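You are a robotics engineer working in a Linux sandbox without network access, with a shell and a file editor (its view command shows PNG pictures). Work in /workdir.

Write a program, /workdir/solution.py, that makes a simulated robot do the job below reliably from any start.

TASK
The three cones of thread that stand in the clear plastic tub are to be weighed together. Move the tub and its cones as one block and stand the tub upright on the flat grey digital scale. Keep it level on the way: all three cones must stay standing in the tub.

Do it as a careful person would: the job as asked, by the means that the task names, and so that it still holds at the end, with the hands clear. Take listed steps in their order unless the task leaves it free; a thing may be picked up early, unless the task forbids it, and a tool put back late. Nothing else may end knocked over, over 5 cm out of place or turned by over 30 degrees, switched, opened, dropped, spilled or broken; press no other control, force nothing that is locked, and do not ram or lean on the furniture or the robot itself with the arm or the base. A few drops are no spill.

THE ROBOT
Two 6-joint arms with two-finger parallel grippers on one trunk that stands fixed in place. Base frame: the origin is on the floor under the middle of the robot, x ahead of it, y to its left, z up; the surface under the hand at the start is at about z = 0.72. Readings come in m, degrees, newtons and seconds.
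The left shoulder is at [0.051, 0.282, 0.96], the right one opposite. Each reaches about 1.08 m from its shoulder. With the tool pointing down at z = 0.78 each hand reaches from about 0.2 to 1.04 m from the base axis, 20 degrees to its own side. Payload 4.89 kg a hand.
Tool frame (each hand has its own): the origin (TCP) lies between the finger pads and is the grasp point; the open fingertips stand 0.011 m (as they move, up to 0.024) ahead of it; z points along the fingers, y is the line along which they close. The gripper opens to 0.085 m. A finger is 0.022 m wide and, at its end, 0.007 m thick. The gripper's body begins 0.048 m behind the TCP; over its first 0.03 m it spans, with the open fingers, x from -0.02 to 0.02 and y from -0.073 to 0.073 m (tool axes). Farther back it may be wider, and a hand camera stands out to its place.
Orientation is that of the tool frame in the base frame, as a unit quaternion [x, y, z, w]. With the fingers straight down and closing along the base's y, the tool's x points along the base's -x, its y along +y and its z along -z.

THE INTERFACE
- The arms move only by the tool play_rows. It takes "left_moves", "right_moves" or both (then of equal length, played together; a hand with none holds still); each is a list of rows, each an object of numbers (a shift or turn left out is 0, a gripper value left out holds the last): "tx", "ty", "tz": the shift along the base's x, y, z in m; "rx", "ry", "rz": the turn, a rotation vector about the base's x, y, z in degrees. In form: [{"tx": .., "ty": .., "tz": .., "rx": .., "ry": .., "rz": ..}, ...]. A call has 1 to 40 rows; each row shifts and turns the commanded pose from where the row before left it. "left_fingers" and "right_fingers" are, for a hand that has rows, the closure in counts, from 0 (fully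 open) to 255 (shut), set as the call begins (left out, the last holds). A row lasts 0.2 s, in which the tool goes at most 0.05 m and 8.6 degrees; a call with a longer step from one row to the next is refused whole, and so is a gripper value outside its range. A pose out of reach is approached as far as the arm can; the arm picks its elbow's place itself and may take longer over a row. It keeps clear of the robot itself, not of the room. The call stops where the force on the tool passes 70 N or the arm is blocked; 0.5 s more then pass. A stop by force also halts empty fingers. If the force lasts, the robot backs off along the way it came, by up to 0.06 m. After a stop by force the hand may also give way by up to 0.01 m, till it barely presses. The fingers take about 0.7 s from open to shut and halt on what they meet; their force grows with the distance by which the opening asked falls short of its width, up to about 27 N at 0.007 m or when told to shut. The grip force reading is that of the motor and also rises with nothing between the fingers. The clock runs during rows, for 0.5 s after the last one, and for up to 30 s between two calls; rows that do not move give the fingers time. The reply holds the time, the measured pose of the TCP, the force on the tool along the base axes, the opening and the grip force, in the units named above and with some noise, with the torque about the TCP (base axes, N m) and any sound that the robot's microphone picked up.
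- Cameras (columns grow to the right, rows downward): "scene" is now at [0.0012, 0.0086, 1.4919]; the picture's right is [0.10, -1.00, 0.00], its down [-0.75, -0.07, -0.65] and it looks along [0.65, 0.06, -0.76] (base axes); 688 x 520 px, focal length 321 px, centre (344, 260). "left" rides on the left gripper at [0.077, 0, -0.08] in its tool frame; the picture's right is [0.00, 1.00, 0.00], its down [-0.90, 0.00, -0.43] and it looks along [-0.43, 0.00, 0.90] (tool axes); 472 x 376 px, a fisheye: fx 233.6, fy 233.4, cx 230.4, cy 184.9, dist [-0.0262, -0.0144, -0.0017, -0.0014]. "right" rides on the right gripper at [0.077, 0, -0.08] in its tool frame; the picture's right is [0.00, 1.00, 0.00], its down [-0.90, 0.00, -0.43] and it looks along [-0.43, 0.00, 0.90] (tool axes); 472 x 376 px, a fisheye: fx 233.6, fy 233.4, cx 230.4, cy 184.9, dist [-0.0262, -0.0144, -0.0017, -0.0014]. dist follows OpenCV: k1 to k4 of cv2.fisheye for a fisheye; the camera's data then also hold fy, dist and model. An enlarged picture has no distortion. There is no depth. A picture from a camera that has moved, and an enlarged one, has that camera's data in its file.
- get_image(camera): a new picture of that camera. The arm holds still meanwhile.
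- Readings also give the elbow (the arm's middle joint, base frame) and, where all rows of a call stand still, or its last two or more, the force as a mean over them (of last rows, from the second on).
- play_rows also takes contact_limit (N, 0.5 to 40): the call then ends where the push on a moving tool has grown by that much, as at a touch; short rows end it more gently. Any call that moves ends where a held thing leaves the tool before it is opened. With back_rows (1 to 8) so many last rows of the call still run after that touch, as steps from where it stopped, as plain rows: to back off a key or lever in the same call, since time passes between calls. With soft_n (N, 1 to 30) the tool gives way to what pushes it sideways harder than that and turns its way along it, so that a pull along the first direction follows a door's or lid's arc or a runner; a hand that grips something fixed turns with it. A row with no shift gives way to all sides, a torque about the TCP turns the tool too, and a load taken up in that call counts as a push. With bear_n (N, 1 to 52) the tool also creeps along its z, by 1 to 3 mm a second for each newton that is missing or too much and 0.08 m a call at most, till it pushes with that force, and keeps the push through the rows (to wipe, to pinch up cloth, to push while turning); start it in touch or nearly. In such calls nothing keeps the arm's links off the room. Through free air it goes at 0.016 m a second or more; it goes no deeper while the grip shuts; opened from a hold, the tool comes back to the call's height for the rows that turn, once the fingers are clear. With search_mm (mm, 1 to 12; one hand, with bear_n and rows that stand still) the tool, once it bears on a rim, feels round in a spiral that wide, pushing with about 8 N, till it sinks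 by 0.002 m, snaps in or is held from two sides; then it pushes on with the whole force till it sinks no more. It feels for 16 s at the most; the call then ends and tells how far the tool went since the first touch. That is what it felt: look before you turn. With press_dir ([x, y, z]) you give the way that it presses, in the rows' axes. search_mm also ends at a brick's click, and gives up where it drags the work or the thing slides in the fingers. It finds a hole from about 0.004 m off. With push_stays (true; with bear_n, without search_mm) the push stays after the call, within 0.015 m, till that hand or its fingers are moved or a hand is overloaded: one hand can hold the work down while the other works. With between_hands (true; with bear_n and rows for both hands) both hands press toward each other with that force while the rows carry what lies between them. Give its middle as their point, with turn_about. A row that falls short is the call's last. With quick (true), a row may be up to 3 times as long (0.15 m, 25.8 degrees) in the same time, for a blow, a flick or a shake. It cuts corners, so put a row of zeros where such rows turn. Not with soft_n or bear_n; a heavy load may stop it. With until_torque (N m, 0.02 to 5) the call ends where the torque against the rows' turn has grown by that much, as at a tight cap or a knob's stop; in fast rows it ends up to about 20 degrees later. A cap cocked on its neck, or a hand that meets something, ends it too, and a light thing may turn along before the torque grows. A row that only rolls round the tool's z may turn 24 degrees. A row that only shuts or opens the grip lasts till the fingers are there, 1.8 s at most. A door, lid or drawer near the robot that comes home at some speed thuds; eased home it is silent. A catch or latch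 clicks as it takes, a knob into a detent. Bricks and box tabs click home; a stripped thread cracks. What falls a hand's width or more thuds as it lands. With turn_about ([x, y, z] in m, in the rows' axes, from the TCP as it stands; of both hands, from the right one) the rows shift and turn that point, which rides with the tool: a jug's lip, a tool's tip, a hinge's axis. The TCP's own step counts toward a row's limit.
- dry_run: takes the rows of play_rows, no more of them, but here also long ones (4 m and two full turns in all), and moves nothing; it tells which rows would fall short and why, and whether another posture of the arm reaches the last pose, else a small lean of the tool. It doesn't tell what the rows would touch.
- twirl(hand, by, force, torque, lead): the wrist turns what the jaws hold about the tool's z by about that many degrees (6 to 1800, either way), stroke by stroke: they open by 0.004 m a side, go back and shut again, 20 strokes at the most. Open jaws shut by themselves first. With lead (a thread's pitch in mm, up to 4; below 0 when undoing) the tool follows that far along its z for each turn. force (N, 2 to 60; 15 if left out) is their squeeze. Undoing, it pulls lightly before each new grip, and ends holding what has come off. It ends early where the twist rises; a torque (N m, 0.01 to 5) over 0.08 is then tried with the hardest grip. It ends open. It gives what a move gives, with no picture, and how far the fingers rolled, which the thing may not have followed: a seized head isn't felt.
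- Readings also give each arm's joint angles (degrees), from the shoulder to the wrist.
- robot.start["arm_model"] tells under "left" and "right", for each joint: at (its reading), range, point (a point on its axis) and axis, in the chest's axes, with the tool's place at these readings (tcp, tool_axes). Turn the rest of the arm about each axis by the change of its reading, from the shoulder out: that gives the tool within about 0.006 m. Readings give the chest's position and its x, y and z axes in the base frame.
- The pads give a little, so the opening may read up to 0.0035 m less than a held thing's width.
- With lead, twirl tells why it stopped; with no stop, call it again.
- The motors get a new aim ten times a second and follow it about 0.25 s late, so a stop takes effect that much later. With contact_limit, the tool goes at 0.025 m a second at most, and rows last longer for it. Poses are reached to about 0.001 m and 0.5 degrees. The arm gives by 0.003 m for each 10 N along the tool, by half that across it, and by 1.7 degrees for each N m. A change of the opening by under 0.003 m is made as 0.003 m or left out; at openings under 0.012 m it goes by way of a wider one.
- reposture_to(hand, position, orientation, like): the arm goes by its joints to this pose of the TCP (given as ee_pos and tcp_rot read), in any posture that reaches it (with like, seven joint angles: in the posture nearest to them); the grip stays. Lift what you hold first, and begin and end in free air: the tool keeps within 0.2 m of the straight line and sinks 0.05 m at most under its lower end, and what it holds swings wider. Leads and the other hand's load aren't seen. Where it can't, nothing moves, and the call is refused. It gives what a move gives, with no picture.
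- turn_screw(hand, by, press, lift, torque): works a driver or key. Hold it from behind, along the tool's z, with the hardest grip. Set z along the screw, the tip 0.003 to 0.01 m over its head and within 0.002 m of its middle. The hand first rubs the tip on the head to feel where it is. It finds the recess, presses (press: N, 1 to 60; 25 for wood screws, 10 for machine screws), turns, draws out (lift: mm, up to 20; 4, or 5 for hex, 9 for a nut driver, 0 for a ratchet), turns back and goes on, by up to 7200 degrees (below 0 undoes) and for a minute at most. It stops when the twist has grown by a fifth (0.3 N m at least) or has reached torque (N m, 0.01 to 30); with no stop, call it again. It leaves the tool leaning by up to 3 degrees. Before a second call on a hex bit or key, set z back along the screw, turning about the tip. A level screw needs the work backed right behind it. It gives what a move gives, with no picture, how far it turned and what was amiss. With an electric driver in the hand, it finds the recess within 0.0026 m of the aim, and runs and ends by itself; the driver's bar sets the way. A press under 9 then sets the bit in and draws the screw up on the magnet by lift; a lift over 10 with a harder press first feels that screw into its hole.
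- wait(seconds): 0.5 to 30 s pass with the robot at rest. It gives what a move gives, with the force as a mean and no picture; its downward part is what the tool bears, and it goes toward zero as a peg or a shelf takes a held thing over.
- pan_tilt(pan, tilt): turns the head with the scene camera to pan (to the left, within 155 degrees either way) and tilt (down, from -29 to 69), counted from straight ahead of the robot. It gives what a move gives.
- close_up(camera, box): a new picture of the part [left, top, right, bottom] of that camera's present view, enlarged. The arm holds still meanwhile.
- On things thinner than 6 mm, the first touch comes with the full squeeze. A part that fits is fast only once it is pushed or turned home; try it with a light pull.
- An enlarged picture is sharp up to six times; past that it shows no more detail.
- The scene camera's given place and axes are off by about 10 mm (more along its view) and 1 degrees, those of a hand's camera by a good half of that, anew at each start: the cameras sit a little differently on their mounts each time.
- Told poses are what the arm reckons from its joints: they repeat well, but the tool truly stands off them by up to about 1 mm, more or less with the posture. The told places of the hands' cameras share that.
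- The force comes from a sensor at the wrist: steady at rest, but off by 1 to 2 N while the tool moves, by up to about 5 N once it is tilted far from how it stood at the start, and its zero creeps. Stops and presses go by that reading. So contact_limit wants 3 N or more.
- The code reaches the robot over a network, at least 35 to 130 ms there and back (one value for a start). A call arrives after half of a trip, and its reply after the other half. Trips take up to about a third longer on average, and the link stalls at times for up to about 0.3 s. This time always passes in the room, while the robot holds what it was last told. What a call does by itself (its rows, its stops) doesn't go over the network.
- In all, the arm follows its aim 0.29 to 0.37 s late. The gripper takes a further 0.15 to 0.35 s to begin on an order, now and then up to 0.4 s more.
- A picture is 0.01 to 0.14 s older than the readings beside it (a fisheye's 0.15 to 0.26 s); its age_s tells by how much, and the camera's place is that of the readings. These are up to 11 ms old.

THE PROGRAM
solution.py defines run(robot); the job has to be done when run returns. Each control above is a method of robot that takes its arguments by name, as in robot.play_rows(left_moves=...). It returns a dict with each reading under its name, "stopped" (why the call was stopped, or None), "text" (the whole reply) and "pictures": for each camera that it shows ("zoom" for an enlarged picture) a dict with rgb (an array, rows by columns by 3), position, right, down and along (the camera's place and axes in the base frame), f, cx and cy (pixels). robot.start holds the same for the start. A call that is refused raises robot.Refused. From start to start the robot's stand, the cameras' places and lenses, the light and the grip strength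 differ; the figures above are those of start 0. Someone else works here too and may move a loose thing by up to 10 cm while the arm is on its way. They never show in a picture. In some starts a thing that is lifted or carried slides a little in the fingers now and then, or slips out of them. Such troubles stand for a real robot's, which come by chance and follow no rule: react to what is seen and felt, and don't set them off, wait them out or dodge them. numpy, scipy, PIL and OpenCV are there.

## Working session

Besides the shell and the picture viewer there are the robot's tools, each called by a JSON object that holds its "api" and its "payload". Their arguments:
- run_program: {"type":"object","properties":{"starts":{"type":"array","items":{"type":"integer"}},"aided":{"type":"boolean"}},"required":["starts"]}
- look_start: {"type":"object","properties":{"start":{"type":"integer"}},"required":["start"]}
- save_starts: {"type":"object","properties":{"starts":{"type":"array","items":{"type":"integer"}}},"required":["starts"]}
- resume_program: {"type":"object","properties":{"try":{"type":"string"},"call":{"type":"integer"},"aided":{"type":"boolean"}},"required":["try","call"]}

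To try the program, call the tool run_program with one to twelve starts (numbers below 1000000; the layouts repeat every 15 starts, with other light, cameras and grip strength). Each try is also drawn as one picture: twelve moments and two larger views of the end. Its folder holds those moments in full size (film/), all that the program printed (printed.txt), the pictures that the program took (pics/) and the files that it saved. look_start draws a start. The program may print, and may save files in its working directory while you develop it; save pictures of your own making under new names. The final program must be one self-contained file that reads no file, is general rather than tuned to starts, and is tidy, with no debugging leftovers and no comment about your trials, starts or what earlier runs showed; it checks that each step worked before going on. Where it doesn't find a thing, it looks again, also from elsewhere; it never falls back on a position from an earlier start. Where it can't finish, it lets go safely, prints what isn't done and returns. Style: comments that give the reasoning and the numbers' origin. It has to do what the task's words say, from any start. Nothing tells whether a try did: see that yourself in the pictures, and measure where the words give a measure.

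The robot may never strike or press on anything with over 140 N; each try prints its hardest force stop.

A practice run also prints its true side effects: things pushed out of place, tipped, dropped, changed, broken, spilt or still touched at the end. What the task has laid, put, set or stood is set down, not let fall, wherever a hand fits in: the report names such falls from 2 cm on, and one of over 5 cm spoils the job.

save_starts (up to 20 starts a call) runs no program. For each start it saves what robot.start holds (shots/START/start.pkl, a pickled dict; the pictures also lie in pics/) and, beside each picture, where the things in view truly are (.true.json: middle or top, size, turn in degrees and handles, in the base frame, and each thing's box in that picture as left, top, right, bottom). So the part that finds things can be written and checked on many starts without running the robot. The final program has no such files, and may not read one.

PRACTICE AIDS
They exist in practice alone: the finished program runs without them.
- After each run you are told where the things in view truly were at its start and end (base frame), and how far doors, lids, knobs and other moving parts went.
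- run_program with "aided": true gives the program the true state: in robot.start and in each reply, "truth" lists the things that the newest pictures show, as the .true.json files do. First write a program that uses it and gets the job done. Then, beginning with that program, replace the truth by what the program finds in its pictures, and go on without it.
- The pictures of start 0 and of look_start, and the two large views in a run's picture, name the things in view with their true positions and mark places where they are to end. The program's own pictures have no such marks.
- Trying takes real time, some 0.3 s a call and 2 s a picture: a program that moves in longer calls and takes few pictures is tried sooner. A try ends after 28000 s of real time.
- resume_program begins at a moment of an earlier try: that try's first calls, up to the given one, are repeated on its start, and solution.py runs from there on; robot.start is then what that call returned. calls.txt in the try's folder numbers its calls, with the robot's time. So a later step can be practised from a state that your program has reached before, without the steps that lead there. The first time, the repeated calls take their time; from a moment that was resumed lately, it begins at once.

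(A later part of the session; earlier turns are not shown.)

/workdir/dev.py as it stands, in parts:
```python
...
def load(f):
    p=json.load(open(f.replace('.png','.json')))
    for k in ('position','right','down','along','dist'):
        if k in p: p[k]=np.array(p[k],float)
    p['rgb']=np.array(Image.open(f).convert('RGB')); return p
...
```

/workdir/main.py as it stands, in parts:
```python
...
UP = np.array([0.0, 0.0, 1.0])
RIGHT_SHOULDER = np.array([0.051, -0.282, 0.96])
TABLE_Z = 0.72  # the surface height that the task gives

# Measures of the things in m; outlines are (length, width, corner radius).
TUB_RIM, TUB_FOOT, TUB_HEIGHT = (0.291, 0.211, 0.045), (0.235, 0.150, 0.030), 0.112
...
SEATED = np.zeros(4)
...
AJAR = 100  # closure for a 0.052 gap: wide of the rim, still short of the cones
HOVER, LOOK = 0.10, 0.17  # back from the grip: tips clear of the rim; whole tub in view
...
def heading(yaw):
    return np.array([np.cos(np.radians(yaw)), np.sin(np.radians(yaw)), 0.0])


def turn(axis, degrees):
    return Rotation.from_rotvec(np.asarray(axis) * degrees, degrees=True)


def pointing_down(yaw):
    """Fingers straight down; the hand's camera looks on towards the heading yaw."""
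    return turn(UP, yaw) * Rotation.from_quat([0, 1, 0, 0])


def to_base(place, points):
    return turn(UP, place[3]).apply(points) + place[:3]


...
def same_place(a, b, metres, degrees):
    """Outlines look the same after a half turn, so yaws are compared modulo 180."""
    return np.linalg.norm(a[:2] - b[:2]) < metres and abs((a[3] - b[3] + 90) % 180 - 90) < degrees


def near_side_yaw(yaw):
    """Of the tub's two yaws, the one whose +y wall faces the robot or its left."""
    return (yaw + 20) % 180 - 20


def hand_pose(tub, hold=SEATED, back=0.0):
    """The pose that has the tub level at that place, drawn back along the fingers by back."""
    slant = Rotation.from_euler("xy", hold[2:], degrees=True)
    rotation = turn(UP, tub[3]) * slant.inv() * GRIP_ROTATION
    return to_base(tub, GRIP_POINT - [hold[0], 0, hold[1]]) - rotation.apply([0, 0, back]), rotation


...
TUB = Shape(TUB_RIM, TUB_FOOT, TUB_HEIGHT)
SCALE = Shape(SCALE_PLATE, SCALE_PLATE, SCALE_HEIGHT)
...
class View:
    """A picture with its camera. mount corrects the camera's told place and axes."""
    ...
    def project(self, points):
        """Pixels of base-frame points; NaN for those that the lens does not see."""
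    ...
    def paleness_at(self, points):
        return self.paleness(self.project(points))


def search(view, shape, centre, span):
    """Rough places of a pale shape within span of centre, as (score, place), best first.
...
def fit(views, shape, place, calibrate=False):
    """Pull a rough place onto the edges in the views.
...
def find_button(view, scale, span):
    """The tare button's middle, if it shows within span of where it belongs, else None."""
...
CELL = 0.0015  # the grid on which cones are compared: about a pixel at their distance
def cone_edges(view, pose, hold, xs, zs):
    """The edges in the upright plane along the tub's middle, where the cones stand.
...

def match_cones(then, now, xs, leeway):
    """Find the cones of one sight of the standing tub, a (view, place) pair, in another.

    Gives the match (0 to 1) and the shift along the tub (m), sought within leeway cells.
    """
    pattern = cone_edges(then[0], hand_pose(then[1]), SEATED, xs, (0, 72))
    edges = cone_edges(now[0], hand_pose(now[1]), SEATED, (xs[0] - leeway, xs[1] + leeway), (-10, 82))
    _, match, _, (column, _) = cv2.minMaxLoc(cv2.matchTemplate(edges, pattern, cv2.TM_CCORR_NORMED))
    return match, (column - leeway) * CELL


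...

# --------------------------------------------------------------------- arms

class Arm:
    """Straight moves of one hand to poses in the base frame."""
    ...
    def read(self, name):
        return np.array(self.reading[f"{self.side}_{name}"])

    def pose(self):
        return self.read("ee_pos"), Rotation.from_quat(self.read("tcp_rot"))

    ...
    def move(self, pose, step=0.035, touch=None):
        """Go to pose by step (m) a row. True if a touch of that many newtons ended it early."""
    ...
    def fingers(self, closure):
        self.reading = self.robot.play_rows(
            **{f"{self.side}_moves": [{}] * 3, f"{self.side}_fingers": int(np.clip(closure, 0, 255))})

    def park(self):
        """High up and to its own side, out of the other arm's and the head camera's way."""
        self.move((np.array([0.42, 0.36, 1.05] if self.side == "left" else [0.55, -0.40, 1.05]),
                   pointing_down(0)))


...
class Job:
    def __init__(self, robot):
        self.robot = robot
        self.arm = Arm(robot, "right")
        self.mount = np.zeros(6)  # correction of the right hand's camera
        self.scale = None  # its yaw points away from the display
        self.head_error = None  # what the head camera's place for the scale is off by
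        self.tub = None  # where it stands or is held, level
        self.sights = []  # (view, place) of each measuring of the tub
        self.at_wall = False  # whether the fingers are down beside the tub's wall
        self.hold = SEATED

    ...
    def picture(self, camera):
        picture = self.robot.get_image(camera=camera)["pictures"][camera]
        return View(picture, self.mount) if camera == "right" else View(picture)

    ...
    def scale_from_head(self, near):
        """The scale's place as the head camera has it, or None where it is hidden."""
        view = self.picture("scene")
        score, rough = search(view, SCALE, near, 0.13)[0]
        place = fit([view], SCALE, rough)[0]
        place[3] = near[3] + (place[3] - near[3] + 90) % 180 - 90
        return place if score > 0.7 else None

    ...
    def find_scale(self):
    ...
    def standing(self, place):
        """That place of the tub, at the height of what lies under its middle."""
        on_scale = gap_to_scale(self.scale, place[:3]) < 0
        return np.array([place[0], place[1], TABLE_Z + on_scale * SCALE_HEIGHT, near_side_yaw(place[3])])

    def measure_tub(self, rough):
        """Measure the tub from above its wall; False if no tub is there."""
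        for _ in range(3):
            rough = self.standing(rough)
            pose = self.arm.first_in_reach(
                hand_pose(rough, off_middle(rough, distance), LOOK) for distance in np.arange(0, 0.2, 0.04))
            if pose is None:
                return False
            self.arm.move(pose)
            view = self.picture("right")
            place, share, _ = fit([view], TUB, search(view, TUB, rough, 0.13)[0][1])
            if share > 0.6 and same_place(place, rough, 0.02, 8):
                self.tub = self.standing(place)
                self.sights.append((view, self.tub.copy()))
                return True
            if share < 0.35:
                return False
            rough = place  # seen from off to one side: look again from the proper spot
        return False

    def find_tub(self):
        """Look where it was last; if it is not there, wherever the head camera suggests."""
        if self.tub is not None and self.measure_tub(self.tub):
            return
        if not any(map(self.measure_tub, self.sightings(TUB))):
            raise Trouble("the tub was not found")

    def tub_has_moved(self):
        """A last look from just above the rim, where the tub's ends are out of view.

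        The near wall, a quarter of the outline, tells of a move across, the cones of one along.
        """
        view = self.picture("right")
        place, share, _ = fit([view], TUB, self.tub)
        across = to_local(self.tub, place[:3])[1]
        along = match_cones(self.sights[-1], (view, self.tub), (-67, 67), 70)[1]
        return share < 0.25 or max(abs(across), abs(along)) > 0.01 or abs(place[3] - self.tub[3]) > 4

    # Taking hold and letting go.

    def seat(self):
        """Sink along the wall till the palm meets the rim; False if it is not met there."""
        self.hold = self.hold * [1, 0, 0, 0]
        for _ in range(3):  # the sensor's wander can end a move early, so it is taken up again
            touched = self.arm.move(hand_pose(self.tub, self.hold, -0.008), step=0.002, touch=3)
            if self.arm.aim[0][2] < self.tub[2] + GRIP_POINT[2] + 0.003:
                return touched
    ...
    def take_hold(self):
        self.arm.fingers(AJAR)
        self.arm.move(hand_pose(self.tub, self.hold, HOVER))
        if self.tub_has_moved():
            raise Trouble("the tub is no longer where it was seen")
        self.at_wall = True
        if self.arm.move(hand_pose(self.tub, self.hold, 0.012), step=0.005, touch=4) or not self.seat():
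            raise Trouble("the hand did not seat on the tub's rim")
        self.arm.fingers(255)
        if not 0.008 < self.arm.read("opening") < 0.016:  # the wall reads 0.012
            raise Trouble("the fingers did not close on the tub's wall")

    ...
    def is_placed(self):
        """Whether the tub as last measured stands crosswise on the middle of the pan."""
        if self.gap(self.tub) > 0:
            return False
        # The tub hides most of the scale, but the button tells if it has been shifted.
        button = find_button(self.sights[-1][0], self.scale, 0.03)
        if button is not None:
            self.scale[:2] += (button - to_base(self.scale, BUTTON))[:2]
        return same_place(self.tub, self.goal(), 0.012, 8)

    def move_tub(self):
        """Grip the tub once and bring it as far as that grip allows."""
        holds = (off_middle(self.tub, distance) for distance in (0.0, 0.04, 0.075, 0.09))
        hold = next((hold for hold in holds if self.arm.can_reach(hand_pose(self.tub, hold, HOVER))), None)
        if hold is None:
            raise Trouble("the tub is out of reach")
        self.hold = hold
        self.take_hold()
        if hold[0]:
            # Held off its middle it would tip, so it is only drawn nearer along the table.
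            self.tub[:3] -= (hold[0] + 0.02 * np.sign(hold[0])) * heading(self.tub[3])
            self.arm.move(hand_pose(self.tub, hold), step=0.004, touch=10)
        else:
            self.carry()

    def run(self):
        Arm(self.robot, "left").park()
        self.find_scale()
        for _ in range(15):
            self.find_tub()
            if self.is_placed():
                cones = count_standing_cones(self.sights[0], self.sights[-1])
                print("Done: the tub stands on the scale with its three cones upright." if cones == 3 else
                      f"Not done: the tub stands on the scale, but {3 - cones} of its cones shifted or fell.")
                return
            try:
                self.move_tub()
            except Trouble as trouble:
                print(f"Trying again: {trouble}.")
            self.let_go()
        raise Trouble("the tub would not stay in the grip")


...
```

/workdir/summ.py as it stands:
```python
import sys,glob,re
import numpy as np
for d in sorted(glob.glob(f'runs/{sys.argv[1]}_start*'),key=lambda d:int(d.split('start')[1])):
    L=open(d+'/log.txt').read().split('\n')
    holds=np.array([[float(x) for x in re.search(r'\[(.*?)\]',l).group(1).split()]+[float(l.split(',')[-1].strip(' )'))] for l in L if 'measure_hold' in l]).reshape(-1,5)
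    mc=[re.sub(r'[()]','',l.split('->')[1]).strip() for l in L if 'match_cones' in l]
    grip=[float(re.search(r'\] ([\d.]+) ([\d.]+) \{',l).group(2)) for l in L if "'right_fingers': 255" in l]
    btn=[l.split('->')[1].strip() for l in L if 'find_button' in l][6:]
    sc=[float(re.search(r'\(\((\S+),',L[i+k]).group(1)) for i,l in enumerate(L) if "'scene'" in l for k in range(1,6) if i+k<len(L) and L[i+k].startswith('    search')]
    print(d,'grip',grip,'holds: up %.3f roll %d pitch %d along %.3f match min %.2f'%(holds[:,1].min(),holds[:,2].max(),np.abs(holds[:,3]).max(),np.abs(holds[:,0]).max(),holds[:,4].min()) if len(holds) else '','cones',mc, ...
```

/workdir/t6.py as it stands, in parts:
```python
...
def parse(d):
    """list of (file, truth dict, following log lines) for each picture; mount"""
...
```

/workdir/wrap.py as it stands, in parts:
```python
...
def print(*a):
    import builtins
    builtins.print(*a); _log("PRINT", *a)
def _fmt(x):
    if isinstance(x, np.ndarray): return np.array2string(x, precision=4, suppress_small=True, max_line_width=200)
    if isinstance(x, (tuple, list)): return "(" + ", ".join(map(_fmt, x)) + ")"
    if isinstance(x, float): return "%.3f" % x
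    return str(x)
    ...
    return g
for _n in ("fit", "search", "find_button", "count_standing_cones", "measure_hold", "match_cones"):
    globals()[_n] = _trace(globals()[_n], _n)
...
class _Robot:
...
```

View /tmp/m1.png

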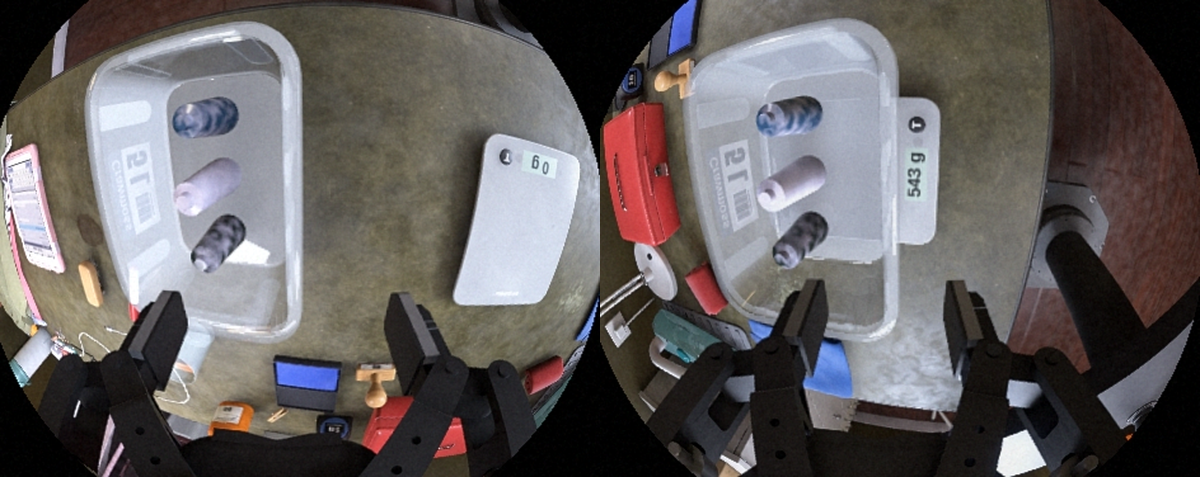

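```bash
cd /workdir && python - <<'EOF'
s=open('main.py').read()
a=s.index('def match_cones'); b=s.index('# --------------------------------------------------------------------- arms')
s=s[:a]+'''def cone_matches(first, last):
    """For each cone, how well its first sight, a (view, place) pair, is met in the last (0 to 1).

    One cone stands in each third of the tub. A jolt may slide it without
    upsetting it, so it is sought within 0.045 m either way.
    """
    plans = [cone_edges(last[0], hand_pose(np.r_[to_base(last[1], [0, y, 0]), last[1][3]]),
                        SEATED, (-100, 100), (-2, 74)) for y in np.arange(-0.045, 0.046, 0.003)]
    patterns = {x: cone_edges(first[0], hand_pose(first[1]), SEATED, (x, x + 46), (0, 72)) for x in (-70, -23, 24)}
    return [max(cv2.matchTemplate(plan[:, x + 70:x + 176], pattern, cv2.TM_CCORR_NORMED).max() for plan in plans)
            for x, pattern in patterns.items()]


def count_standing_cones(first, last):
    return sum(match > 0.3 for match in cone_matches(first, last))


'''+s[b:]
a=s.index('    def tub_has_moved'); b=s.index('    # Taking hold and letting go.')
s=s[:a]+s[b:]
s=s.replace('''        self.arm.move(hand_pose(self.tub, self.hold, HOVER))
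        if self.tub_has_moved():
''','''        # A last look, from 0.04 m along the wall: this low, only there are both ends in view.
        self.arm.move(hand_pose(self.tub, self.hold if self.hold[0] else SEATED + [0.04, 0, 0, 0], HOVER))
        place, share = self.look_at_tub(self.tub)[1:]
        if share < 0.5 or not same_place(place, self.tub, 0.01, 4):
''')
s=s.replace('''            view = self.picture("right")
            place, share, _ = fit([view], TUB, search(view, TUB, rough, 0.13)[0][1])
            if share > 0.6''','''            view, place, share = self.look_at_tub(rough)
            if share > 0.6''')
s=s.replace('''    def measure_tub(self, rough):''','''    def look_at_tub(self, near):
        view = self.picture("right")
        return view, *fit([view], TUB, search(view, TUB, near, STRAY)[0][1])[:2]

    def measure_tub(self, rough):''')
s=s.replace("search(view, SCALE, near, 0.13)[0]","search(view, SCALE, near, STRAY)[0]")
s=s.replace('''TABLE_Z = 0.72  # the surface height that the task gives
''','''TABLE_Z = 0.72  # the surface height that the task gives
STRAY = 0.13  # someone may move a thing by 0.1 m, and the head camera errs by 0.03 m
''')
open('main.py','w').write(s)
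w=open('wrap.py').read().replace('"match_cones"','"cone_matches"').replace('if isinstance(x, float):','if isinstance(x, (float, np.floating)):')
open('wrap.py','w').write(w)
w=open('summ.py').read().replace("'match_cones'","'cone_matches'")
open('summ.py','w').write(w)
EOF
cat > t9.py <<'EOF'
from t6 import *
import sys,time
def place_of(line):
    m=re.match(r'\s+fit -> \(\[(.*?)\]',line); p=np.array(m.group(1).split(),float); p[3]=near_side_yaw(p[3]); return p
def sights(d):
    R,m=parse(d); out=[]
    for r in R:
        if 'right' in r['f'] and len(r['log'])>1 and 'search' in r['log'][0] and r['log'][1].endswith('[])') and r['pos'][2]>0.93:
            out.append((View(dev.load(r['f']),m),place_of(r['log'][1])))
    return out
if __name__=='__main__':
  for pat in sys.argv[1:]:
    for d in sorted(glob.glob(f'runs/{pat}')):
        S=sights(d)
        if len(S)>1: print(d,*[np.round(cone_matches(S[0],s),2) for s in (S[1:] if '012' in d or '018' in d else S[-1:])])
EOF
python t9.py '012_*' '015_*' '016_*' '017_*'
```

```text
runs/012_start0 [0.51 0.88 0.54] [0.41 0.85 0.53]
runs/012_start1 [0.53 0.75 0.56]
runs/012_start3 [0.67 0.88 0.66] [0.61 0.86 0.61]
runs/012_start9 [0.75 0.51 0.72] [0.33 0.56 0.72]
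runs/015_start2 [0.61 0.64 0.58]
runs/015_start21 [0.38 0.56 0.47]
runs/015_start35 [0.39 0.46 0.39]
runs/015_start38 [0.52 0.53 0.56]
runs/015_start4 [0.51 0.5  0.54]
runs/015_start49 [0.45 0.54 0.51]
runs/015_start5 [0.59 0.52 0.61]
runs/015_start6 [0.38 0.5  0.47]
runs/015_start8 [0.43 0.53 0.38]
runs/015_start9 [0.49 0.42 0.54]
runs/016_start0 [0.46 0.52 0.48]
runs/016_start1 [0.52 0.54 0.51]
runs/016_start2 [0.61 0.63 0.59]
runs/016_start6 [0.46 0.5  0.53]
runs/016_start7 [0.47 0.54 0.47]
runs/016_start9 [0.5  0.43 0.49]
runs/017_start0 [0.43 0.53 0.46]
runs/017_start1 [0.52 0.54 0.51]
runs/017_start2 [0.59 0.62 0.57]
runs/017_start4 [0.52 0.51 0.52]
runs/017_start5 [0.55 0.49 0.49]
runs/017_start6 [0.4  0.51 0.52]
runs/017_start7 [0.55 0.56 0.58]
runs/017_start9 [0.44 0.45 0.52]
```

```bash
cd /workdir && cat > exp_knock.py <<'EOF'

def run(robot):
    robot = _Robot(robot)
    job = Job(robot); Arm(robot, "left").park(); job.find_scale(); job.find_tub()
    arm, tub = job.arm, job.tub.copy()
    k = int(abs(robot.start["right_ee_pos"][0]) * 1e4) % 4
    plans = [[(-0.07, 90), (0.07, -90), (0, 90)], [(0, -90), (-0.07, -90), (0.07, 90)], [(-0.07, 45), (0.07, 135), (0, -135)], [(0.07, 180), (0, -45), (-0.07, -120)]]
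    for x, d in plans[k]:
      try:
        arm.fingers(255)
        rot = pointing_down(tub[3])
        p0 = np.array([x, 0, 0.088]) - 0.035 * heading(d)
        arm.move((to_base(tub, p0 + [0, 0, 0.06]), rot))
        arm.move((to_base(tub, p0), rot), step=0.01, touch=8)
        v = 0.06 * heading(d + tub[3])
        arm.reading = robot.play_rows(right_moves=[dict(tx=v[0], ty=v[1]), {}, {}], quick=True); arm.aim = arm.pose()
        arm.move((arm.aim[0] + 0.06 * UP, rot))
      except Trouble as t: print(t)
      arm.fingers(AJAR)
      job.find_tub()
      print(k, x, d, np.round(cone_matches(job.sights[0], job.sights[-1]), 2), [t["tilt"] for t in robot.get_image(camera="right")["truth"] if "cone" in t["name"]])
    arm.park()
EOF
cat main.py wrap.py exp_knock.py > solution.py
```

```text
(no output)
```

{"api": "run_program", "payload": {"starts": [0,3,9], "aided": true}}

```text
start 0: the program ran to its end; ended at 70 s after 53 calls; force stops 0; side effects: thread cone was pushed out of place; thread cone was pushed out of place; thread cone was pushed out of place; picture: runs/018_start0/film.png
truly, at the start (base frame, m): closet tub middle [0.877, -0.184, 0.776], turned 45.0 degrees; parcel scale pan top [0.656, 0.119, 0.738], turned -45.0 degrees; cone of thread middle [0.827, -0.233, 0.766], turned -45.0 degrees; parcel scale middle [0.643, 0.106, 0.729], turned -45.0 degrees; parcel scale tare button middle [0.622, 0.006, 0.739], slid to -0.0 (shut 0.0, open 0.002); cone of thread middle [0.877, -0.184, 0.772], turned -45.0 degrees; rolled socks middle [0.7, 0.46, 0.75], turned -25.0 degrees; folded baby t-shirt middle [0.47, 0.456, 0.729], turned -44.0 degrees; cone of thread middle [0.926, -0.134, 0.766], turned -45.0 degrees;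 cash box key middle [0.891, 0.329, 0.752], turned to 90.0 degrees (shut 0.0, open 90.0)
truly, at the end (base frame, m): closet tub middle [0.877, -0.184, 0.776], turned 45.0 degrees; parcel scale pan top [0.656, 0.119, 0.738], turned -45.0 degrees; folded baby t-shirt middle [0.47, 0.456, 0.729], turned -44.0 degrees; rolled socks middle [0.7, 0.46, 0.75], turned -25.0 degrees; cone of thread middle [0.789, -0.193, 0.766], turned -40.0 degrees
truly, parts that move: parcel scale tare button slides from 0 (shut) to 2 (open) mm: -0 at the start, -0 to -0 on the way, -0 at the end; cash box key turns from 0 (shut) to 90 (open) degrees: 90 at the start, 90 to 90 on the way, 90 at the end; cash box lid turns from 0 (shut) to 105 (open) degrees: -0 at the start, -0 to -0 on the way, -0 at the end; ink pad lid turns from 0 (shut) to 180 (open) degrees: 180 at the start, 180 to 180 on the way, 180 at the end
0 -0.07 90 [0.33 0.94 0.92] [0, 0, 0]
the right hand did not get where it was sent
0 0.07 -90 [0.34 0.83 0.38] [0, 0, 0]
0 0 90 [0.34 0.65 0.37] [0, 0, 0]

start 3: the program ran to its end; ended at 67 s after 50 calls; force stops 0; side effects: thread cone was pushed out of place; thread cone was pushed out of place; picture: runs/018_start3/film.png
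truly, at the start (base frame, m): closet tub middle [0.877, -0.184, 0.776], turned 45.0 degrees; parcel scale pan top [0.656, 0.119, 0.738], turned -45.0 degrees; parcel scale middle [0.643, 0.106, 0.729], turned -45.0 degrees; parcel scale tare button middle [0.622, 0.006, 0.739], slid to -0.0 (shut 0.0, open 0.002); cash box key middle [0.891, 0.329, 0.752], turned to 90.0 degrees (shut 0.0, open 90.0); rolled socks middle [0.7, 0.46, 0.75], turned -25.0 degrees; rubber stamp middle [0.94, 0.177, 0.759], turned -40.0 degrees; cone of thread middle [0.827, -0.233, 0.766], turned -45.0 degrees; cash box lid middle [0.953, 0.387, 0.796], turned to -0.0 degrees (shut 0.0, open 105.0); cone of thread middle [0.877, -0.184, 0.772], turned -45.0 degrees; folded baby t-shirt middle [0.47, 0.456, 0.729], turned -44.0 degrees; cash box middle [0.955, 0.389, 0.746], turned -45.0 degrees; battery desk lamp middle [0.785, 0.559, 0.948], turned -45.0 degrees; ink pad middle [1.035, 0.116, 0.728], turned -45.0 degrees
truly, at the end (base frame, m): closet tub middle [0.877, -0.184, 0.776], turned 45.0 degrees; parcel scale pan top [0.656, 0.119, 0.738], turned -45.0 degrees; folded baby t-shirt middle [0.47, 0.456, 0.729], turned -44.0 degrees; rolled socks middle [0.7, 0.46, 0.75], turned -25.0 degrees
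truly, parts that move: parcel scale tare button slides from 0 (shut) to 2 (open) mm: -0 at the start, -0 to -0 on the way, -0 at the end; cash box key turns from 0 (shut) to 90 (open) degrees: 90 at the start, 90 to 90 on the way, 90 at the end; cash box lid turns from 0 (shut) to 105 (open) degrees: -0 at the start, -0 to -0 on the way, -0 at the end; ink pad lid turns from 0 (shut) to 180 (open) degrees: 180 at the start, 180 to 180 on the way, 180 at the end
2 -0.07 45 [0.42 0.54 0.85] [0, 0, 0]
the right hand did not get where it was sent
2 0.07 135 [0.4  0.54 0.83] [0, 0, 0]
2 0 -135 [0.41 0.54 0.84] [0, 0, 0]

start 9: the program ran to its end; ended at 62 s after 47 calls; force stops 0; side effects: thread cone was pushed out of place; thread cone was pushed out of place; picture: runs/018_start9/film.png
truly, at the start (base frame, m): closet tub middle [0.877, -0.184, 0.776], turned 45.0 degrees; parcel scale pan top [0.656, 0.119, 0.738], turned -45.0 degrees; parcel scale middle [0.643, 0.106, 0.729], turned -45.0 degrees; parcel scale tare button middle [0.622, 0.006, 0.739], slid to -0.0 (shut 0.0, open 0.002); cone of thread middle [0.827, -0.233, 0.766], turned -45.0 degrees; cone of thread middle [0.877, -0.184, 0.772], turned -45.0 degrees; folded baby t-shirt middle [0.47, 0.456, 0.729], turned -44.0 degrees; rolled socks middle [0.7, 0.46, 0.75], turned -25.0 degrees; cone of thread middle [0.926, -0.134, 0.766], turned -45.0 degrees
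truly, at the end (base frame, m): closet tub middle [0.877, -0.184, 0.776], turned 45.0 degrees; parcel scale pan top [0.656, 0.119, 0.738], turned -45.0 degrees; folded baby t-shirt middle [0.47, 0.456, 0.729], turned -44.0 degrees; rolled socks middle [0.7, 0.46, 0.75], turned -25.0 degrees; cone of thread middle [0.863, -0.27, 0.766], turned -43.0 degrees
truly, parts that move: parcel scale tare button slides from 0 (shut) to 2 (open) mm: -0 at the start, -0 to -0 on the way, -0 at the end; cash box key turns from 0 (shut) to 90 (open) degrees: 90 at the start, 90 to 90 on the way, 90 at the end; cash box lid turns from 0 (shut) to 105 (open) degrees: -0 at the start, -0 to -0 on the way, -0 at the end; ink pad lid turns from 0 (shut) to 180 (open) degrees: 180 at the start, 180 to 180 on the way, 180 at the end
1 0 -90 [0.83 0.51 0.86] [0, 0, 0]
1 -0.07 -90 [0.33 0.57 0.86] [0, 0, 0]
the right hand did not get where it was sent
1 0.07 90 [0.32 0.55 0.88] [0, 0, 0]
```

```bash
cd /workdir && cat > exp_knock.py <<'EOF'

def run(robot):
    robot = _Robot(robot)
    job = Job(robot); Arm(robot, "left").park(); job.find_scale(); job.find_tub()
    arm, tub = job.arm, job.tub.copy()
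    k = int(abs(robot.start["right_ee_pos"][0]) * 1e4) % 4
    plans = [[(-0.07, 0, 60), (0, 0, -60)], [(0, 0, 60), (-0.07, 0, -60)], [(0, 90, -60), (-0.07, 45, -60)], [(-0.07, 90, -60), (0, 0, -60)]]
    for x, ax, ang in plans[k]:
      try:
        arm.fingers(0)
        rot = pointing_down(tub[3])
        p0 = np.array([x, 0, 0.075])
        arm.move((to_base(tub, p0 + [0, 0, 0.08]), rot))
        arm.move((to_base(tub, p0), rot), step=0.01, touch=8)
        arm.fingers(255)
        arm.move((to_base(tub, p0 + [0, 0, 0.1]), rot))
        arm.move((to_base(tub, p0 + [0, 0, 0.1]), turn(heading(tub[3] + ax), ang) * rot))
        arm.fingers(0)
        arm.move((to_base(tub, p0 + [0, 0, 0.16]), rot))
      except Trouble as t: print(t)
      arm.fingers(AJAR)
      job.find_tub()
      print(k, x, ax, ang, np.round(cone_matches(job.sights[0], job.sights[-1]), 2), [t["tilt"] for t in robot.get_image(camera="right")["truth"] if "cone" in t["name"]])
    arm.park()
EOF
cat main.py wrap.py exp_knock.py > solution.py
```

```text
(no output)
```

{"api": "run_program", "payload": {"starts": [0,3,9], "aided": true}}

```text
start 0: the program ran to its end; ended at 68 s after 47 calls; force stops 0; side effects: thread cone was dropped, not set down; picture: runs/019_start0/film.png
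truly, at the start (base frame, m): closet tub middle [0.877, -0.184, 0.776], turned 45.0 degrees; parcel scale pan top [0.656, 0.119, 0.738], turned -45.0 degrees; cone of thread middle [0.827, -0.233, 0.766], turned -45.0 degrees; parcel scale middle [0.643, 0.106, 0.729], turned -45.0 degrees; parcel scale tare button middle [0.622, 0.006, 0.739], slid to -0.0 (shut 0.0, open 0.002); cone of thread middle [0.877, -0.184, 0.772], turned -45.0 degrees; rolled socks middle [0.7, 0.46, 0.75], turned -25.0 degrees; folded baby t-shirt middle [0.47, 0.456, 0.729], turned -44.0 degrees; cone of thread middle [0.926, -0.134, 0.766], turned -45.0 degrees; cash box key middle [0.891, 0.329, 0.752], turned to 90.0 degrees (shut 0.0, open 90.0)
truly, at the end (base frame, m): closet tub middle [0.877, -0.184, 0.776], turned 45.0 degrees; parcel scale pan top [0.656, 0.119, 0.738], turned -45.0 degrees; folded baby t-shirt middle [0.47, 0.456, 0.729], turned -44.0 degrees; rolled socks middle [0.7, 0.46, 0.75], turned -25.0 degrees; cone of thread middle [0.813, -0.224, 0.766], turned -48.0 degrees
truly, parts that move: parcel scale tare button slides from 0 (shut) to 2 (open) mm: -0 at the start, -0 to -0 on the way, -0 at the end; cash box key turns from 0 (shut) to 90 (open) degrees: 90 at the start, 90 to 90 on the way, 90 at the end; cash box lid turns from 0 (shut) to 105 (open) degrees: -0 at the start, -0 to -0 on the way, -0 at the end; ink pad lid turns from 0 (shut) to 180 (open) degrees: 180 at the start, 180 to 180 on the way, 180 at the end
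the right hand did not get where it was sent
0 -0.07 0 60 [0.77 0.95 0.9 ] [0, 0, 0]
0 0 0 -60 [0.74 0.82 0.94] [0, 0, 0]

start 3: the program ran to its end; ended at 75 s after 49 calls; force stops 0; side effects: thread cone was pushed out of place; thread cone was dropped, not set down; picture: runs/019_start3/film.png
truly, at the start (base frame, m): closet tub middle [0.877, -0.184, 0.776], turned 45.0 degrees; parcel scale pan top [0.656, 0.119, 0.738], turned -45.0 degrees; parcel scale middle [0.643, 0.106, 0.729], turned -45.0 degrees; parcel scale tare button middle [0.622, 0.006, 0.739], slid to -0.0 (shut 0.0, open 0.002); cash box key middle [0.891, 0.329, 0.752], turned to 90.0 degrees (shut 0.0, open 90.0); rolled socks middle [0.7, 0.46, 0.75], turned -25.0 degrees; rubber stamp middle [0.94, 0.177, 0.759], turned -40.0 degrees; cone of thread middle [0.827, -0.233, 0.766], turned -45.0 degrees; cash box lid middle [0.953, 0.387, 0.796], turned to -0.0 degrees (shut 0.0, open 105.0); cone of thread middle [0.877, -0.184, 0.772], turned -45.0 degrees; folded baby t-shirt middle [0.47, 0.456, 0.729], turned -44.0 degrees; cash box middle [0.955, 0.389, 0.746], turned -45.0 degrees; battery desk lamp middle [0.785, 0.559, 0.948], turned -45.0 degrees; ink pad middle [1.035, 0.116, 0.728], turned -45.0 degrees
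truly, at the end (base frame, m): closet tub middle [0.877, -0.184, 0.776], turned 45.0 degrees; parcel scale pan top [0.656, 0.119, 0.738], turned -45.0 degrees; folded baby t-shirt middle [0.47, 0.456, 0.729], turned -44.0 degrees; rolled socks middle [0.7, 0.46, 0.75], turned -25.0 degrees
truly, parts that move: parcel scale tare button slides from 0 (shut) to 2 (open) mm: -0 at the start, -0 to -0 on the way, -0 at the end; cash box key turns from 0 (shut) to 90 (open) degrees: 90 at the start, 90 to 90 on the way, 90 at the end; cash box lid turns from 0 (shut) to 105 (open) degrees: -0 at the start, -0 to -0 on the way, -0 at the end; ink pad lid turns from 0 (shut) to 180 (open) degrees: 180 at the start, 180 to 180 on the way, 180 at the end
2 0 90 -60 [0.91 0.85 0.88] [0, 0, 0]
2 -0.07 45 -60 [0.31 0.71 0.9 ] [0, 0, 0]

start 9: the program ran to its end; ended at 67 s after 44 calls; force stops 0; side effects: thread cone was dropped, not set down; picture: runs/019_start9/film.png
truly, at the start (base frame, m): closet tub middle [0.877, -0.184, 0.776], turned 45.0 degrees; parcel scale pan top [0.656, 0.119, 0.738], turned -45.0 degrees; parcel scale middle [0.643, 0.106, 0.729], turned -45.0 degrees; parcel scale tare button middle [0.622, 0.006, 0.739], slid to -0.0 (shut 0.0, open 0.002); cone of thread middle [0.827, -0.233, 0.766], turned -45.0 degrees; cone of thread middle [0.877, -0.184, 0.772], turned -45.0 degrees; folded baby t-shirt middle [0.47, 0.456, 0.729], turned -44.0 degrees; rolled socks middle [0.7, 0.46, 0.75], turned -25.0 degrees; cone of thread middle [0.926, -0.134, 0.766], turned -45.0 degrees
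truly, at the end (base frame, m): closet tub middle [0.877, -0.184, 0.776], turned 45.0 degrees; parcel scale pan top [0.656, 0.119, 0.738], turned -45.0 degrees; folded baby t-shirt middle [0.47, 0.456, 0.729], turned -44.0 degrees; rolled socks middle [0.7, 0.46, 0.75], turned -25.0 degrees; cone of thread middle [0.838, -0.241, 0.766], turned -48.0 degrees
truly, parts that move: parcel scale tare button slides from 0 (shut) to 2 (open) mm: -0 at the start, -0 to -0 on the way, -0 at the end; cash box key turns from 0 (shut) to 90 (open) degrees: 90 at the start, 90 to 90 on the way, 90 at the end; cash box lid turns from 0 (shut) to 105 (open) degrees: -0 at the start, -0 to -0 on the way, -0 at the end; ink pad lid turns from 0 (shut) to 180 (open) degrees: 180 at the start, 180 to 180 on the way, 180 at the end
the right hand did not get where it was sent
1 0 0 60 [0.88 0.78 0.87] [0, 0, 0]
1 -0.07 0 -60 [0.71 0.77 0.86] [0, 0, 0]
```

```bash
cd /workdir && cat > t10.py <<'EOF'
from t9 import *
import copy
ims=[]
for d in ['015_start2','015_start35','015_start9','015_start8','016_start7','017_start7']:
    S=sights('runs/'+d); v,tub=S[-1]; out=[]
    for i,x in enumerate((-0.07,0,0.07)):
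        ring=np.array([heading(a) for a in range(0,360,15)])
        P=np.vstack([[x,0,0]+0.028*ring,[x,0,0.085]+0.021*ring,[x,0,0.105]+0.011*ring])
        hull=cv2.convexHull(v.project(to_base(tub,P)).astype(np.int32)); m=np.zeros(v.pale.shape,np.uint8); cv2.fillConvexPoly(m,hull,255)
        base=cv2.inpaint(v.picture['rgb'],m,3,cv2.INPAINT_TELEA); r=[]
        foot=v.project(to_base(tub,np.array([[x,0,0.01]])))[0]
        for ang in (None,50,-50,90,180):
            im=base.copy()
            if ang is not None:
                M=cv2.getRotationMatrix2D(tuple(map(float,foot)),ang,1.2); w=cv2.warpAffine(v.picture['rgb'],M,m.shape[::-1]); mm=cv2.warpAffine(cv2.erode(m,np.ones((5,5))),M,m.shape[::-1])>128; im[mm]=w[mm]
            v2=copy.copy(v); v2.pale=im.min(axis=2)+12.0
            r.append(cone_matches(S[0],(v2,tub))[i])
        out.append(np.round(r,2))
    print(d,*out)
EOF
python t10.py
```

```text
015_start2 [0.23 0.23 0.31 0.23 0.28] [0.28 0.3  0.44 0.34 0.57] [0.31 0.3  0.32 0.3  0.33]
015_start35 [0.34 0.26 0.24 0.25 0.26] [0.28 0.29 0.38 0.28 0.48] [0.36 0.28 0.29 0.33 0.31]
015_start9 [0.2  0.25 0.28 0.22 0.3 ] [0.26 0.39 0.3  0.34 0.45] [0.29 0.32 0.35 0.37 0.37]
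015_start8 [0.31 0.29 0.34 0.27 0.29] [0.34 0.32 0.46 0.36 0.67] [0.33 0.33 0.34 0.34 0.34]
016_start7 [0.33 0.25 0.28 0.26 0.31] [0.4  0.41 0.37 0.39 0.53] [0.4  0.36 0.32 0.35 0.34]
017_start7 [0.32 0.26 0.29 0.3  0.31] [0.35 0.32 0.42 0.37 0.62] [0.33 0.37 0.38 0.38 0.36]
```

```bash
cd /workdir && python - <<'EOF'
s=open('main.py').read()
a=s.index('def cone_matches'); b=s.index('# --------------------------------------------------------------------- arms')
s=s[:a]+'''def tallness(views, tub, along):
    """How surely something tall stands in the tub within 0.03 m of along (-1 to 1).

    The two views are taken a little apart. On an upright plane through a standing
    cone they show its flanks at the same spots. That is tested above the 0.045 m
    that a lying cone is thick, and on many planes, since a jolt may slide a cone.
    """
    planes = np.mgrid[along - 0.03:along + 0.03:CELL, -0.05:0.05:CELL, 0.055:0.09:CELL]
    points = to_base(tub, planes.reshape(3, -1).T).reshape(*planes.shape[1:], 3)
    a, b = (np.nan_to_num(gaussian_filter(np.log(view.paleness_at(points)), (1, 0, 1), order=(1, 0, 0)))
            for view in views)
    aa, ab, bb = (np.mean(product, axis=(0, 2)) for product in (a * a, a * b, b * b))
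    return np.max(2 * ab / (aa + bb + 0.005 ** 2))  # the floor of 0.005 keeps grain from matching


'''+s[b:]
s=s.replace('''        self.sights = []  # (view, place) of each measuring of the tub
''','''        self.tub_view = None  # the view in which it was last measured
''')
s=s.replace('''                self.tub = self.standing(place)
                self.sights.append((view, self.tub.copy()))
''','''                self.tub, self.tub_view = self.standing(place), view
''')
s=s.replace("find_button(self.sights[-1][0], self.scale, 0.03)","find_button(self.tub_view, self.scale, 0.03)")
s=s.replace("cones = count_standing_cones(self.sights[0], self.sights[-1])","cones = self.count_standing_cones()")
s=s.replace('''but {3 - cones} of its cones shifted or fell.")''','''but only {cones} of 3 cones are seen upright.")''')
s=s.replace('''    def move_tub(self):''','''    def count_standing_cones(self):
        self.arm.move((self.arm.aim[0] + 0.05 * heading(self.tub[3]), self.arm.aim[1]))
        views = self.tub_view, self.picture("right")
        return sum(tallness(views, self.tub, along) > 0.5 for along in (-0.07, 0.0, 0.07))

    def move_tub(self):''')
open('main.py','w').write(s)
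w=open('wrap.py').read().replace('"count_standing_cones", ','').replace('"cone_matches"','"tallness"')
open('wrap.py','w').write(w)
w=open('summ.py').read().replace("'cone_matches'","'tallness'")
open('summ.py','w').write(w)
EOF
cat > exp_knock.py <<'EOF'

def run(robot):
    robot = _Robot(robot)
    job = Job(robot); job.run()
    arm, tub = job.arm, job.tub.copy()
    k = int(abs(robot.start["right_ee_pos"][0]) * 1e4) % 4
    for i, x in enumerate([(0, -0.07), (0.07, 0), (-0.07, 0.07), (0, 0.07)][k]):
      try:
        arm.fingers(0)
        rot = pointing_down(tub[3])
        p0 = np.array([x, 0, 0.075])
        arm.move((to_base(tub, p0 + [0, 0, 0.08]), rot))
        arm.move((to_base(tub, p0), rot), step=0.01, touch=8)
        arm.fingers(255)
        arm.move((to_base(tub, p0 + [0, 0, 0.14]), rot))
        arm.move((to_base(tub, [-0.25, -0.1 * i, 0.215]), rot))
        arm.move((to_base(tub, [-0.25, -0.1 * i, 0.058]), rot), step=0.01)
        arm.fingers(0)
        arm.move((to_base(tub, [-0.25, -0.1 * i, 0.215]), rot))
      except Trouble as t: print(t)
      arm.fingers(AJAR)
      job.find_tub()
      print("removed", x, job.count_standing_cones())
    arm.park()
EOF
cat main.py wrap.py exp_knock.py > solution.py
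```

```text
(no output)
```

{"api": "run_program", "payload": {"starts": [0,1,9,35], "aided": true}}

```text
start 0: the program ran to its end; ended at 168 s after 130 calls; force stops 0; side effects: thread cone tipped; thread cone was pushed out of place; thread cone was pushed out of place; thread cone was dropped, not set down; picture: runs/020_start0/film.png
truly, at the start (base frame, m): closet tub middle [0.877, -0.184, 0.776], turned 45.0 degrees; parcel scale pan top [0.656, 0.119, 0.738], turned -45.0 degrees; cone of thread middle [0.827, -0.233, 0.766], turned -45.0 degrees; parcel scale middle [0.643, 0.106, 0.729], turned -45.0 degrees; parcel scale tare button middle [0.622, 0.006, 0.739], slid to -0.0 (shut 0.0, open 0.002); cone of thread middle [0.877, -0.184, 0.772], turned -45.0 degrees; rolled socks middle [0.7, 0.46, 0.75], turned -25.0 degrees; folded baby t-shirt middle [0.47, 0.456, 0.729], turned -44.0 degrees; cone of thread middle [0.926, -0.134, 0.766], turned -45.0 degrees; cash box key middle [0.891, 0.329, 0.752], turned to 90.0 degrees (shut 0.0, open 90.0)
truly, at the end (base frame, m): closet tub middle [0.66, 0.12, 0.794], turned 135.0 degrees; parcel scale pan top [0.656, 0.119, 0.738], turned -45.0 degrees; folded baby t-shirt middle [0.47, 0.456, 0.729], turned -44.0 degrees; cone of thread middle [0.61, 0.17, 0.784], turned 45.0 degrees; rolled socks middle [0.7, 0.46, 0.75], turned -25.0 degrees
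truly, parts that move: parcel scale tare button slides from 0 (shut) to 2 (open) mm: -0 at the start, -0 to -0 on the way, -0 at the end; cash box key turns from 0 (shut) to 90 (open) degrees: 90 at the start, 90 to 90 on the way, 90 at the end; cash box lid turns from 0 (shut) to 105 (open) degrees: -0 at the start, -0 to -0 on the way, -0 at the end; ink pad lid turns from 0 (shut) to 180 (open) degrees: 180 at the start, 180 to 180 on the way, 180 at the end
Done: the tub stands on the scale with its three cones upright.
removed 0 2
the right hand did not get where it was sent
removed -0.07 1

start 1: the program ran to its end; ended at 156 s after 120 calls; force stops 0; side effects: thread cone was dropped, not set down; picture: runs/020_start1/film.png
truly, at the start (base frame, m): closet tub middle [0.948, -0.113, 0.776], turned 45.0 degrees; parcel scale pan top [0.727, 0.19, 0.738], turned -45.0 degrees; parcel scale middle [0.714, 0.177, 0.729], turned -45.0 degrees; folded baby t-shirt middle [0.541, 0.527, 0.729], turned -44.0 degrees; rolled socks middle [0.771, 0.53, 0.75], turned -25.0 degrees; parcel scale tare button middle [0.692, 0.077, 0.739], slid to -0.0 (shut 0.0, open 0.002); cone of thread middle [0.898, -0.163, 0.766], turned -45.0 degrees; cash box key middle [0.962, 0.399, 0.752], turned to 90.0 degrees (shut 0.0, open 90.0); cone of thread middle [0.948, -0.113, 0.772], turned -45.0 degrees
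truly, at the end (base frame, m): closet tub middle [0.728, 0.195, 0.794], turned 136.0 degrees; parcel scale pan top [0.727, 0.19, 0.738], turned -45.0 degrees; folded baby t-shirt middle [0.541, 0.527, 0.729], turned -44.0 degrees; cone of thread middle [0.678, 0.243, 0.784], turned 45.0 degrees; cone of thread middle [0.726, 0.193, 0.79], turned 45.0 degrees
truly, parts that move: parcel scale tare button slides from 0 (shut) to 2 (open) mm: -0 at the start, -0 to -0 on the way, -0 at the end; cash box key turns from 0 (shut) to 90 (open) degrees: 90 at the start, 90 to 90 on the way, 90 at the end; cash box lid turns from 0 (shut) to 105 (open) degrees: -0 at the start, -0 to -0 on the way, -0 at the end; ink pad lid turns from 0 (shut) to 180 (open) degrees: 180 at the start, 180 to 180 on the way, 180 at the end
Done: the tub stands on the scale with its three cones upright.
the right hand did not get where it was sent
removed 0.07 3
the right hand did not get where it was sent
removed 0 3

start 9: the program ran to its end; ended at 162 s after 120 calls; force stops 0; side effects: thread cone was pushed out of place; thread cone was dropped, not set down; picture: runs/020_start9/film.png
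truly, at the start (base frame, m): closet tub middle [0.877, -0.184, 0.776], turned 45.0 degrees; parcel scale pan top [0.656, 0.119, 0.738], turned -45.0 degrees; parcel scale middle [0.643, 0.106, 0.729], turned -45.0 degrees; parcel scale tare button middle [0.622, 0.006, 0.739], slid to -0.0 (shut 0.0, open 0.002); cone of thread middle [0.827, -0.233, 0.766], turned -45.0 degrees; cone of thread middle [0.877, -0.184, 0.772], turned -45.0 degrees; folded baby t-shirt middle [0.47, 0.456, 0.729], turned -44.0 degrees; rolled socks middle [0.7, 0.46, 0.75], turned -25.0 degrees; cone of thread middle [0.926, -0.134, 0.766], turned -45.0 degrees
truly, at the end (base frame, m): closet tub middle [0.659, 0.12, 0.794], turned 135.0 degrees; parcel scale pan top [0.656, 0.119, 0.738], turned -45.0 degrees; folded baby t-shirt middle [0.47, 0.456, 0.729], turned -44.0 degrees; rolled socks middle [0.7, 0.46, 0.75], turned -25.0 degrees
truly, parts that move: parcel scale tare button slides from 0 (shut) to 2 (open) mm: -0 at the start, -0 to -0 on the way, -0 at the end; cash box key turns from 0 (shut) to 90 (open) degrees: 90 at the start, 90 to 90 on the way, 90 at the end; cash box lid turns from 0 (shut) to 105 (open) degrees: -0 at the start, -0 to -0 on the way, -0 at the end; ink pad lid turns from 0 (shut) to 180 (open) degrees: 180 at the start, 180 to 180 on the way, 180 at the end
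Done: the tub stands on the scale with its three cones upright.
removed 0.07 3
the right hand did not get where it was sent
removed 0 1

start 35: the program ran to its end; ended at 158 s after 117 calls; force stops 0; side effects: thread cone tipped; thread cone was pushed out of place; thread cone was dropped, not set down; picture: runs/020_start35/film.png
truly, at the start (base frame, m): closet tub middle [0.912, -0.148, 0.776], turned 45.0 degrees; parcel scale pan top [0.692, 0.154, 0.738], turned -45.0 degrees; parcel scale middle [0.679, 0.141, 0.729], turned -45.0 degrees; rolled socks middle [0.735, 0.495, 0.75], turned -25.0 degrees; folded baby t-shirt middle [0.506, 0.491, 0.729], turned -44.0 degrees; cone of thread middle [0.863, -0.198, 0.766], turned -45.0 degrees; parcel scale tare button middle [0.657, 0.042, 0.739], slid to -0.0 (shut 0.0, open 0.002); cone of thread middle [0.912, -0.148, 0.772], turned -45.0 degrees; cash box key middle [0.926, 0.364, 0.752], turned to 90.0 degrees (shut 0.0, open 90.0); cone of thread middle [0.962, -0.099, 0.766], turned -45.0 degrees; cash box lid middle [0.988, 0.422, 0.796], turned to -0.0 degrees (shut 0.0, open 105.0); rubber stamp middle [0.976, 0.212, 0.759], turned -40.0 degrees; battery desk lamp middle [0.821, 0.594, 0.948], turned -45.0 degrees; iron heat dial middle [0.7, 0.714, 0.81], turned to 0.0 degrees (shut 0.0, open 270.0); cash box middle [0.99, 0.424, 0.746], turned -45.0 degrees
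truly, at the end (base frame, m): closet tub middle [0.692, 0.158, 0.794], turned 135.0 degrees; parcel scale pan top [0.692, 0.154, 0.738], turned -45.0 degrees; folded baby t-shirt middle [0.506, 0.491, 0.729], turned -44.0 degrees; cone of thread middle [0.642, 0.207, 0.784], turned 45.0 degrees; cone of thread middle [0.699, 0.166, 0.79], turned 51.0 degrees
truly, parts that move: parcel scale tare button slides from 0 (shut) to 2 (open) mm: -0 at the start, -0 to -0 on the way, -0 at the end; cash box key turns from 0 (shut) to 90 (open) degrees: 90 at the start, 90 to 90 on the way, 90 at the end; cash box lid turns from 0 (shut) to 105 (open) degrees: -0 at the start, -0 to -0 on the way, -0 at the end; iron heat dial turns from 0 (shut) to 270 (open) degrees: 0 at the start, 0 to 0 on the way, 0 at the end; ink pad lid turns from 0 (shut) to 180 (open) degrees: 180 at the start, 180 to 180 on the way, 180 at the end
Done: the tub stands on the scale with its three cones upright.
the right hand did not get where it was sent
removed 0 3
the right hand did not get where it was sent
removed -0.07 3
```

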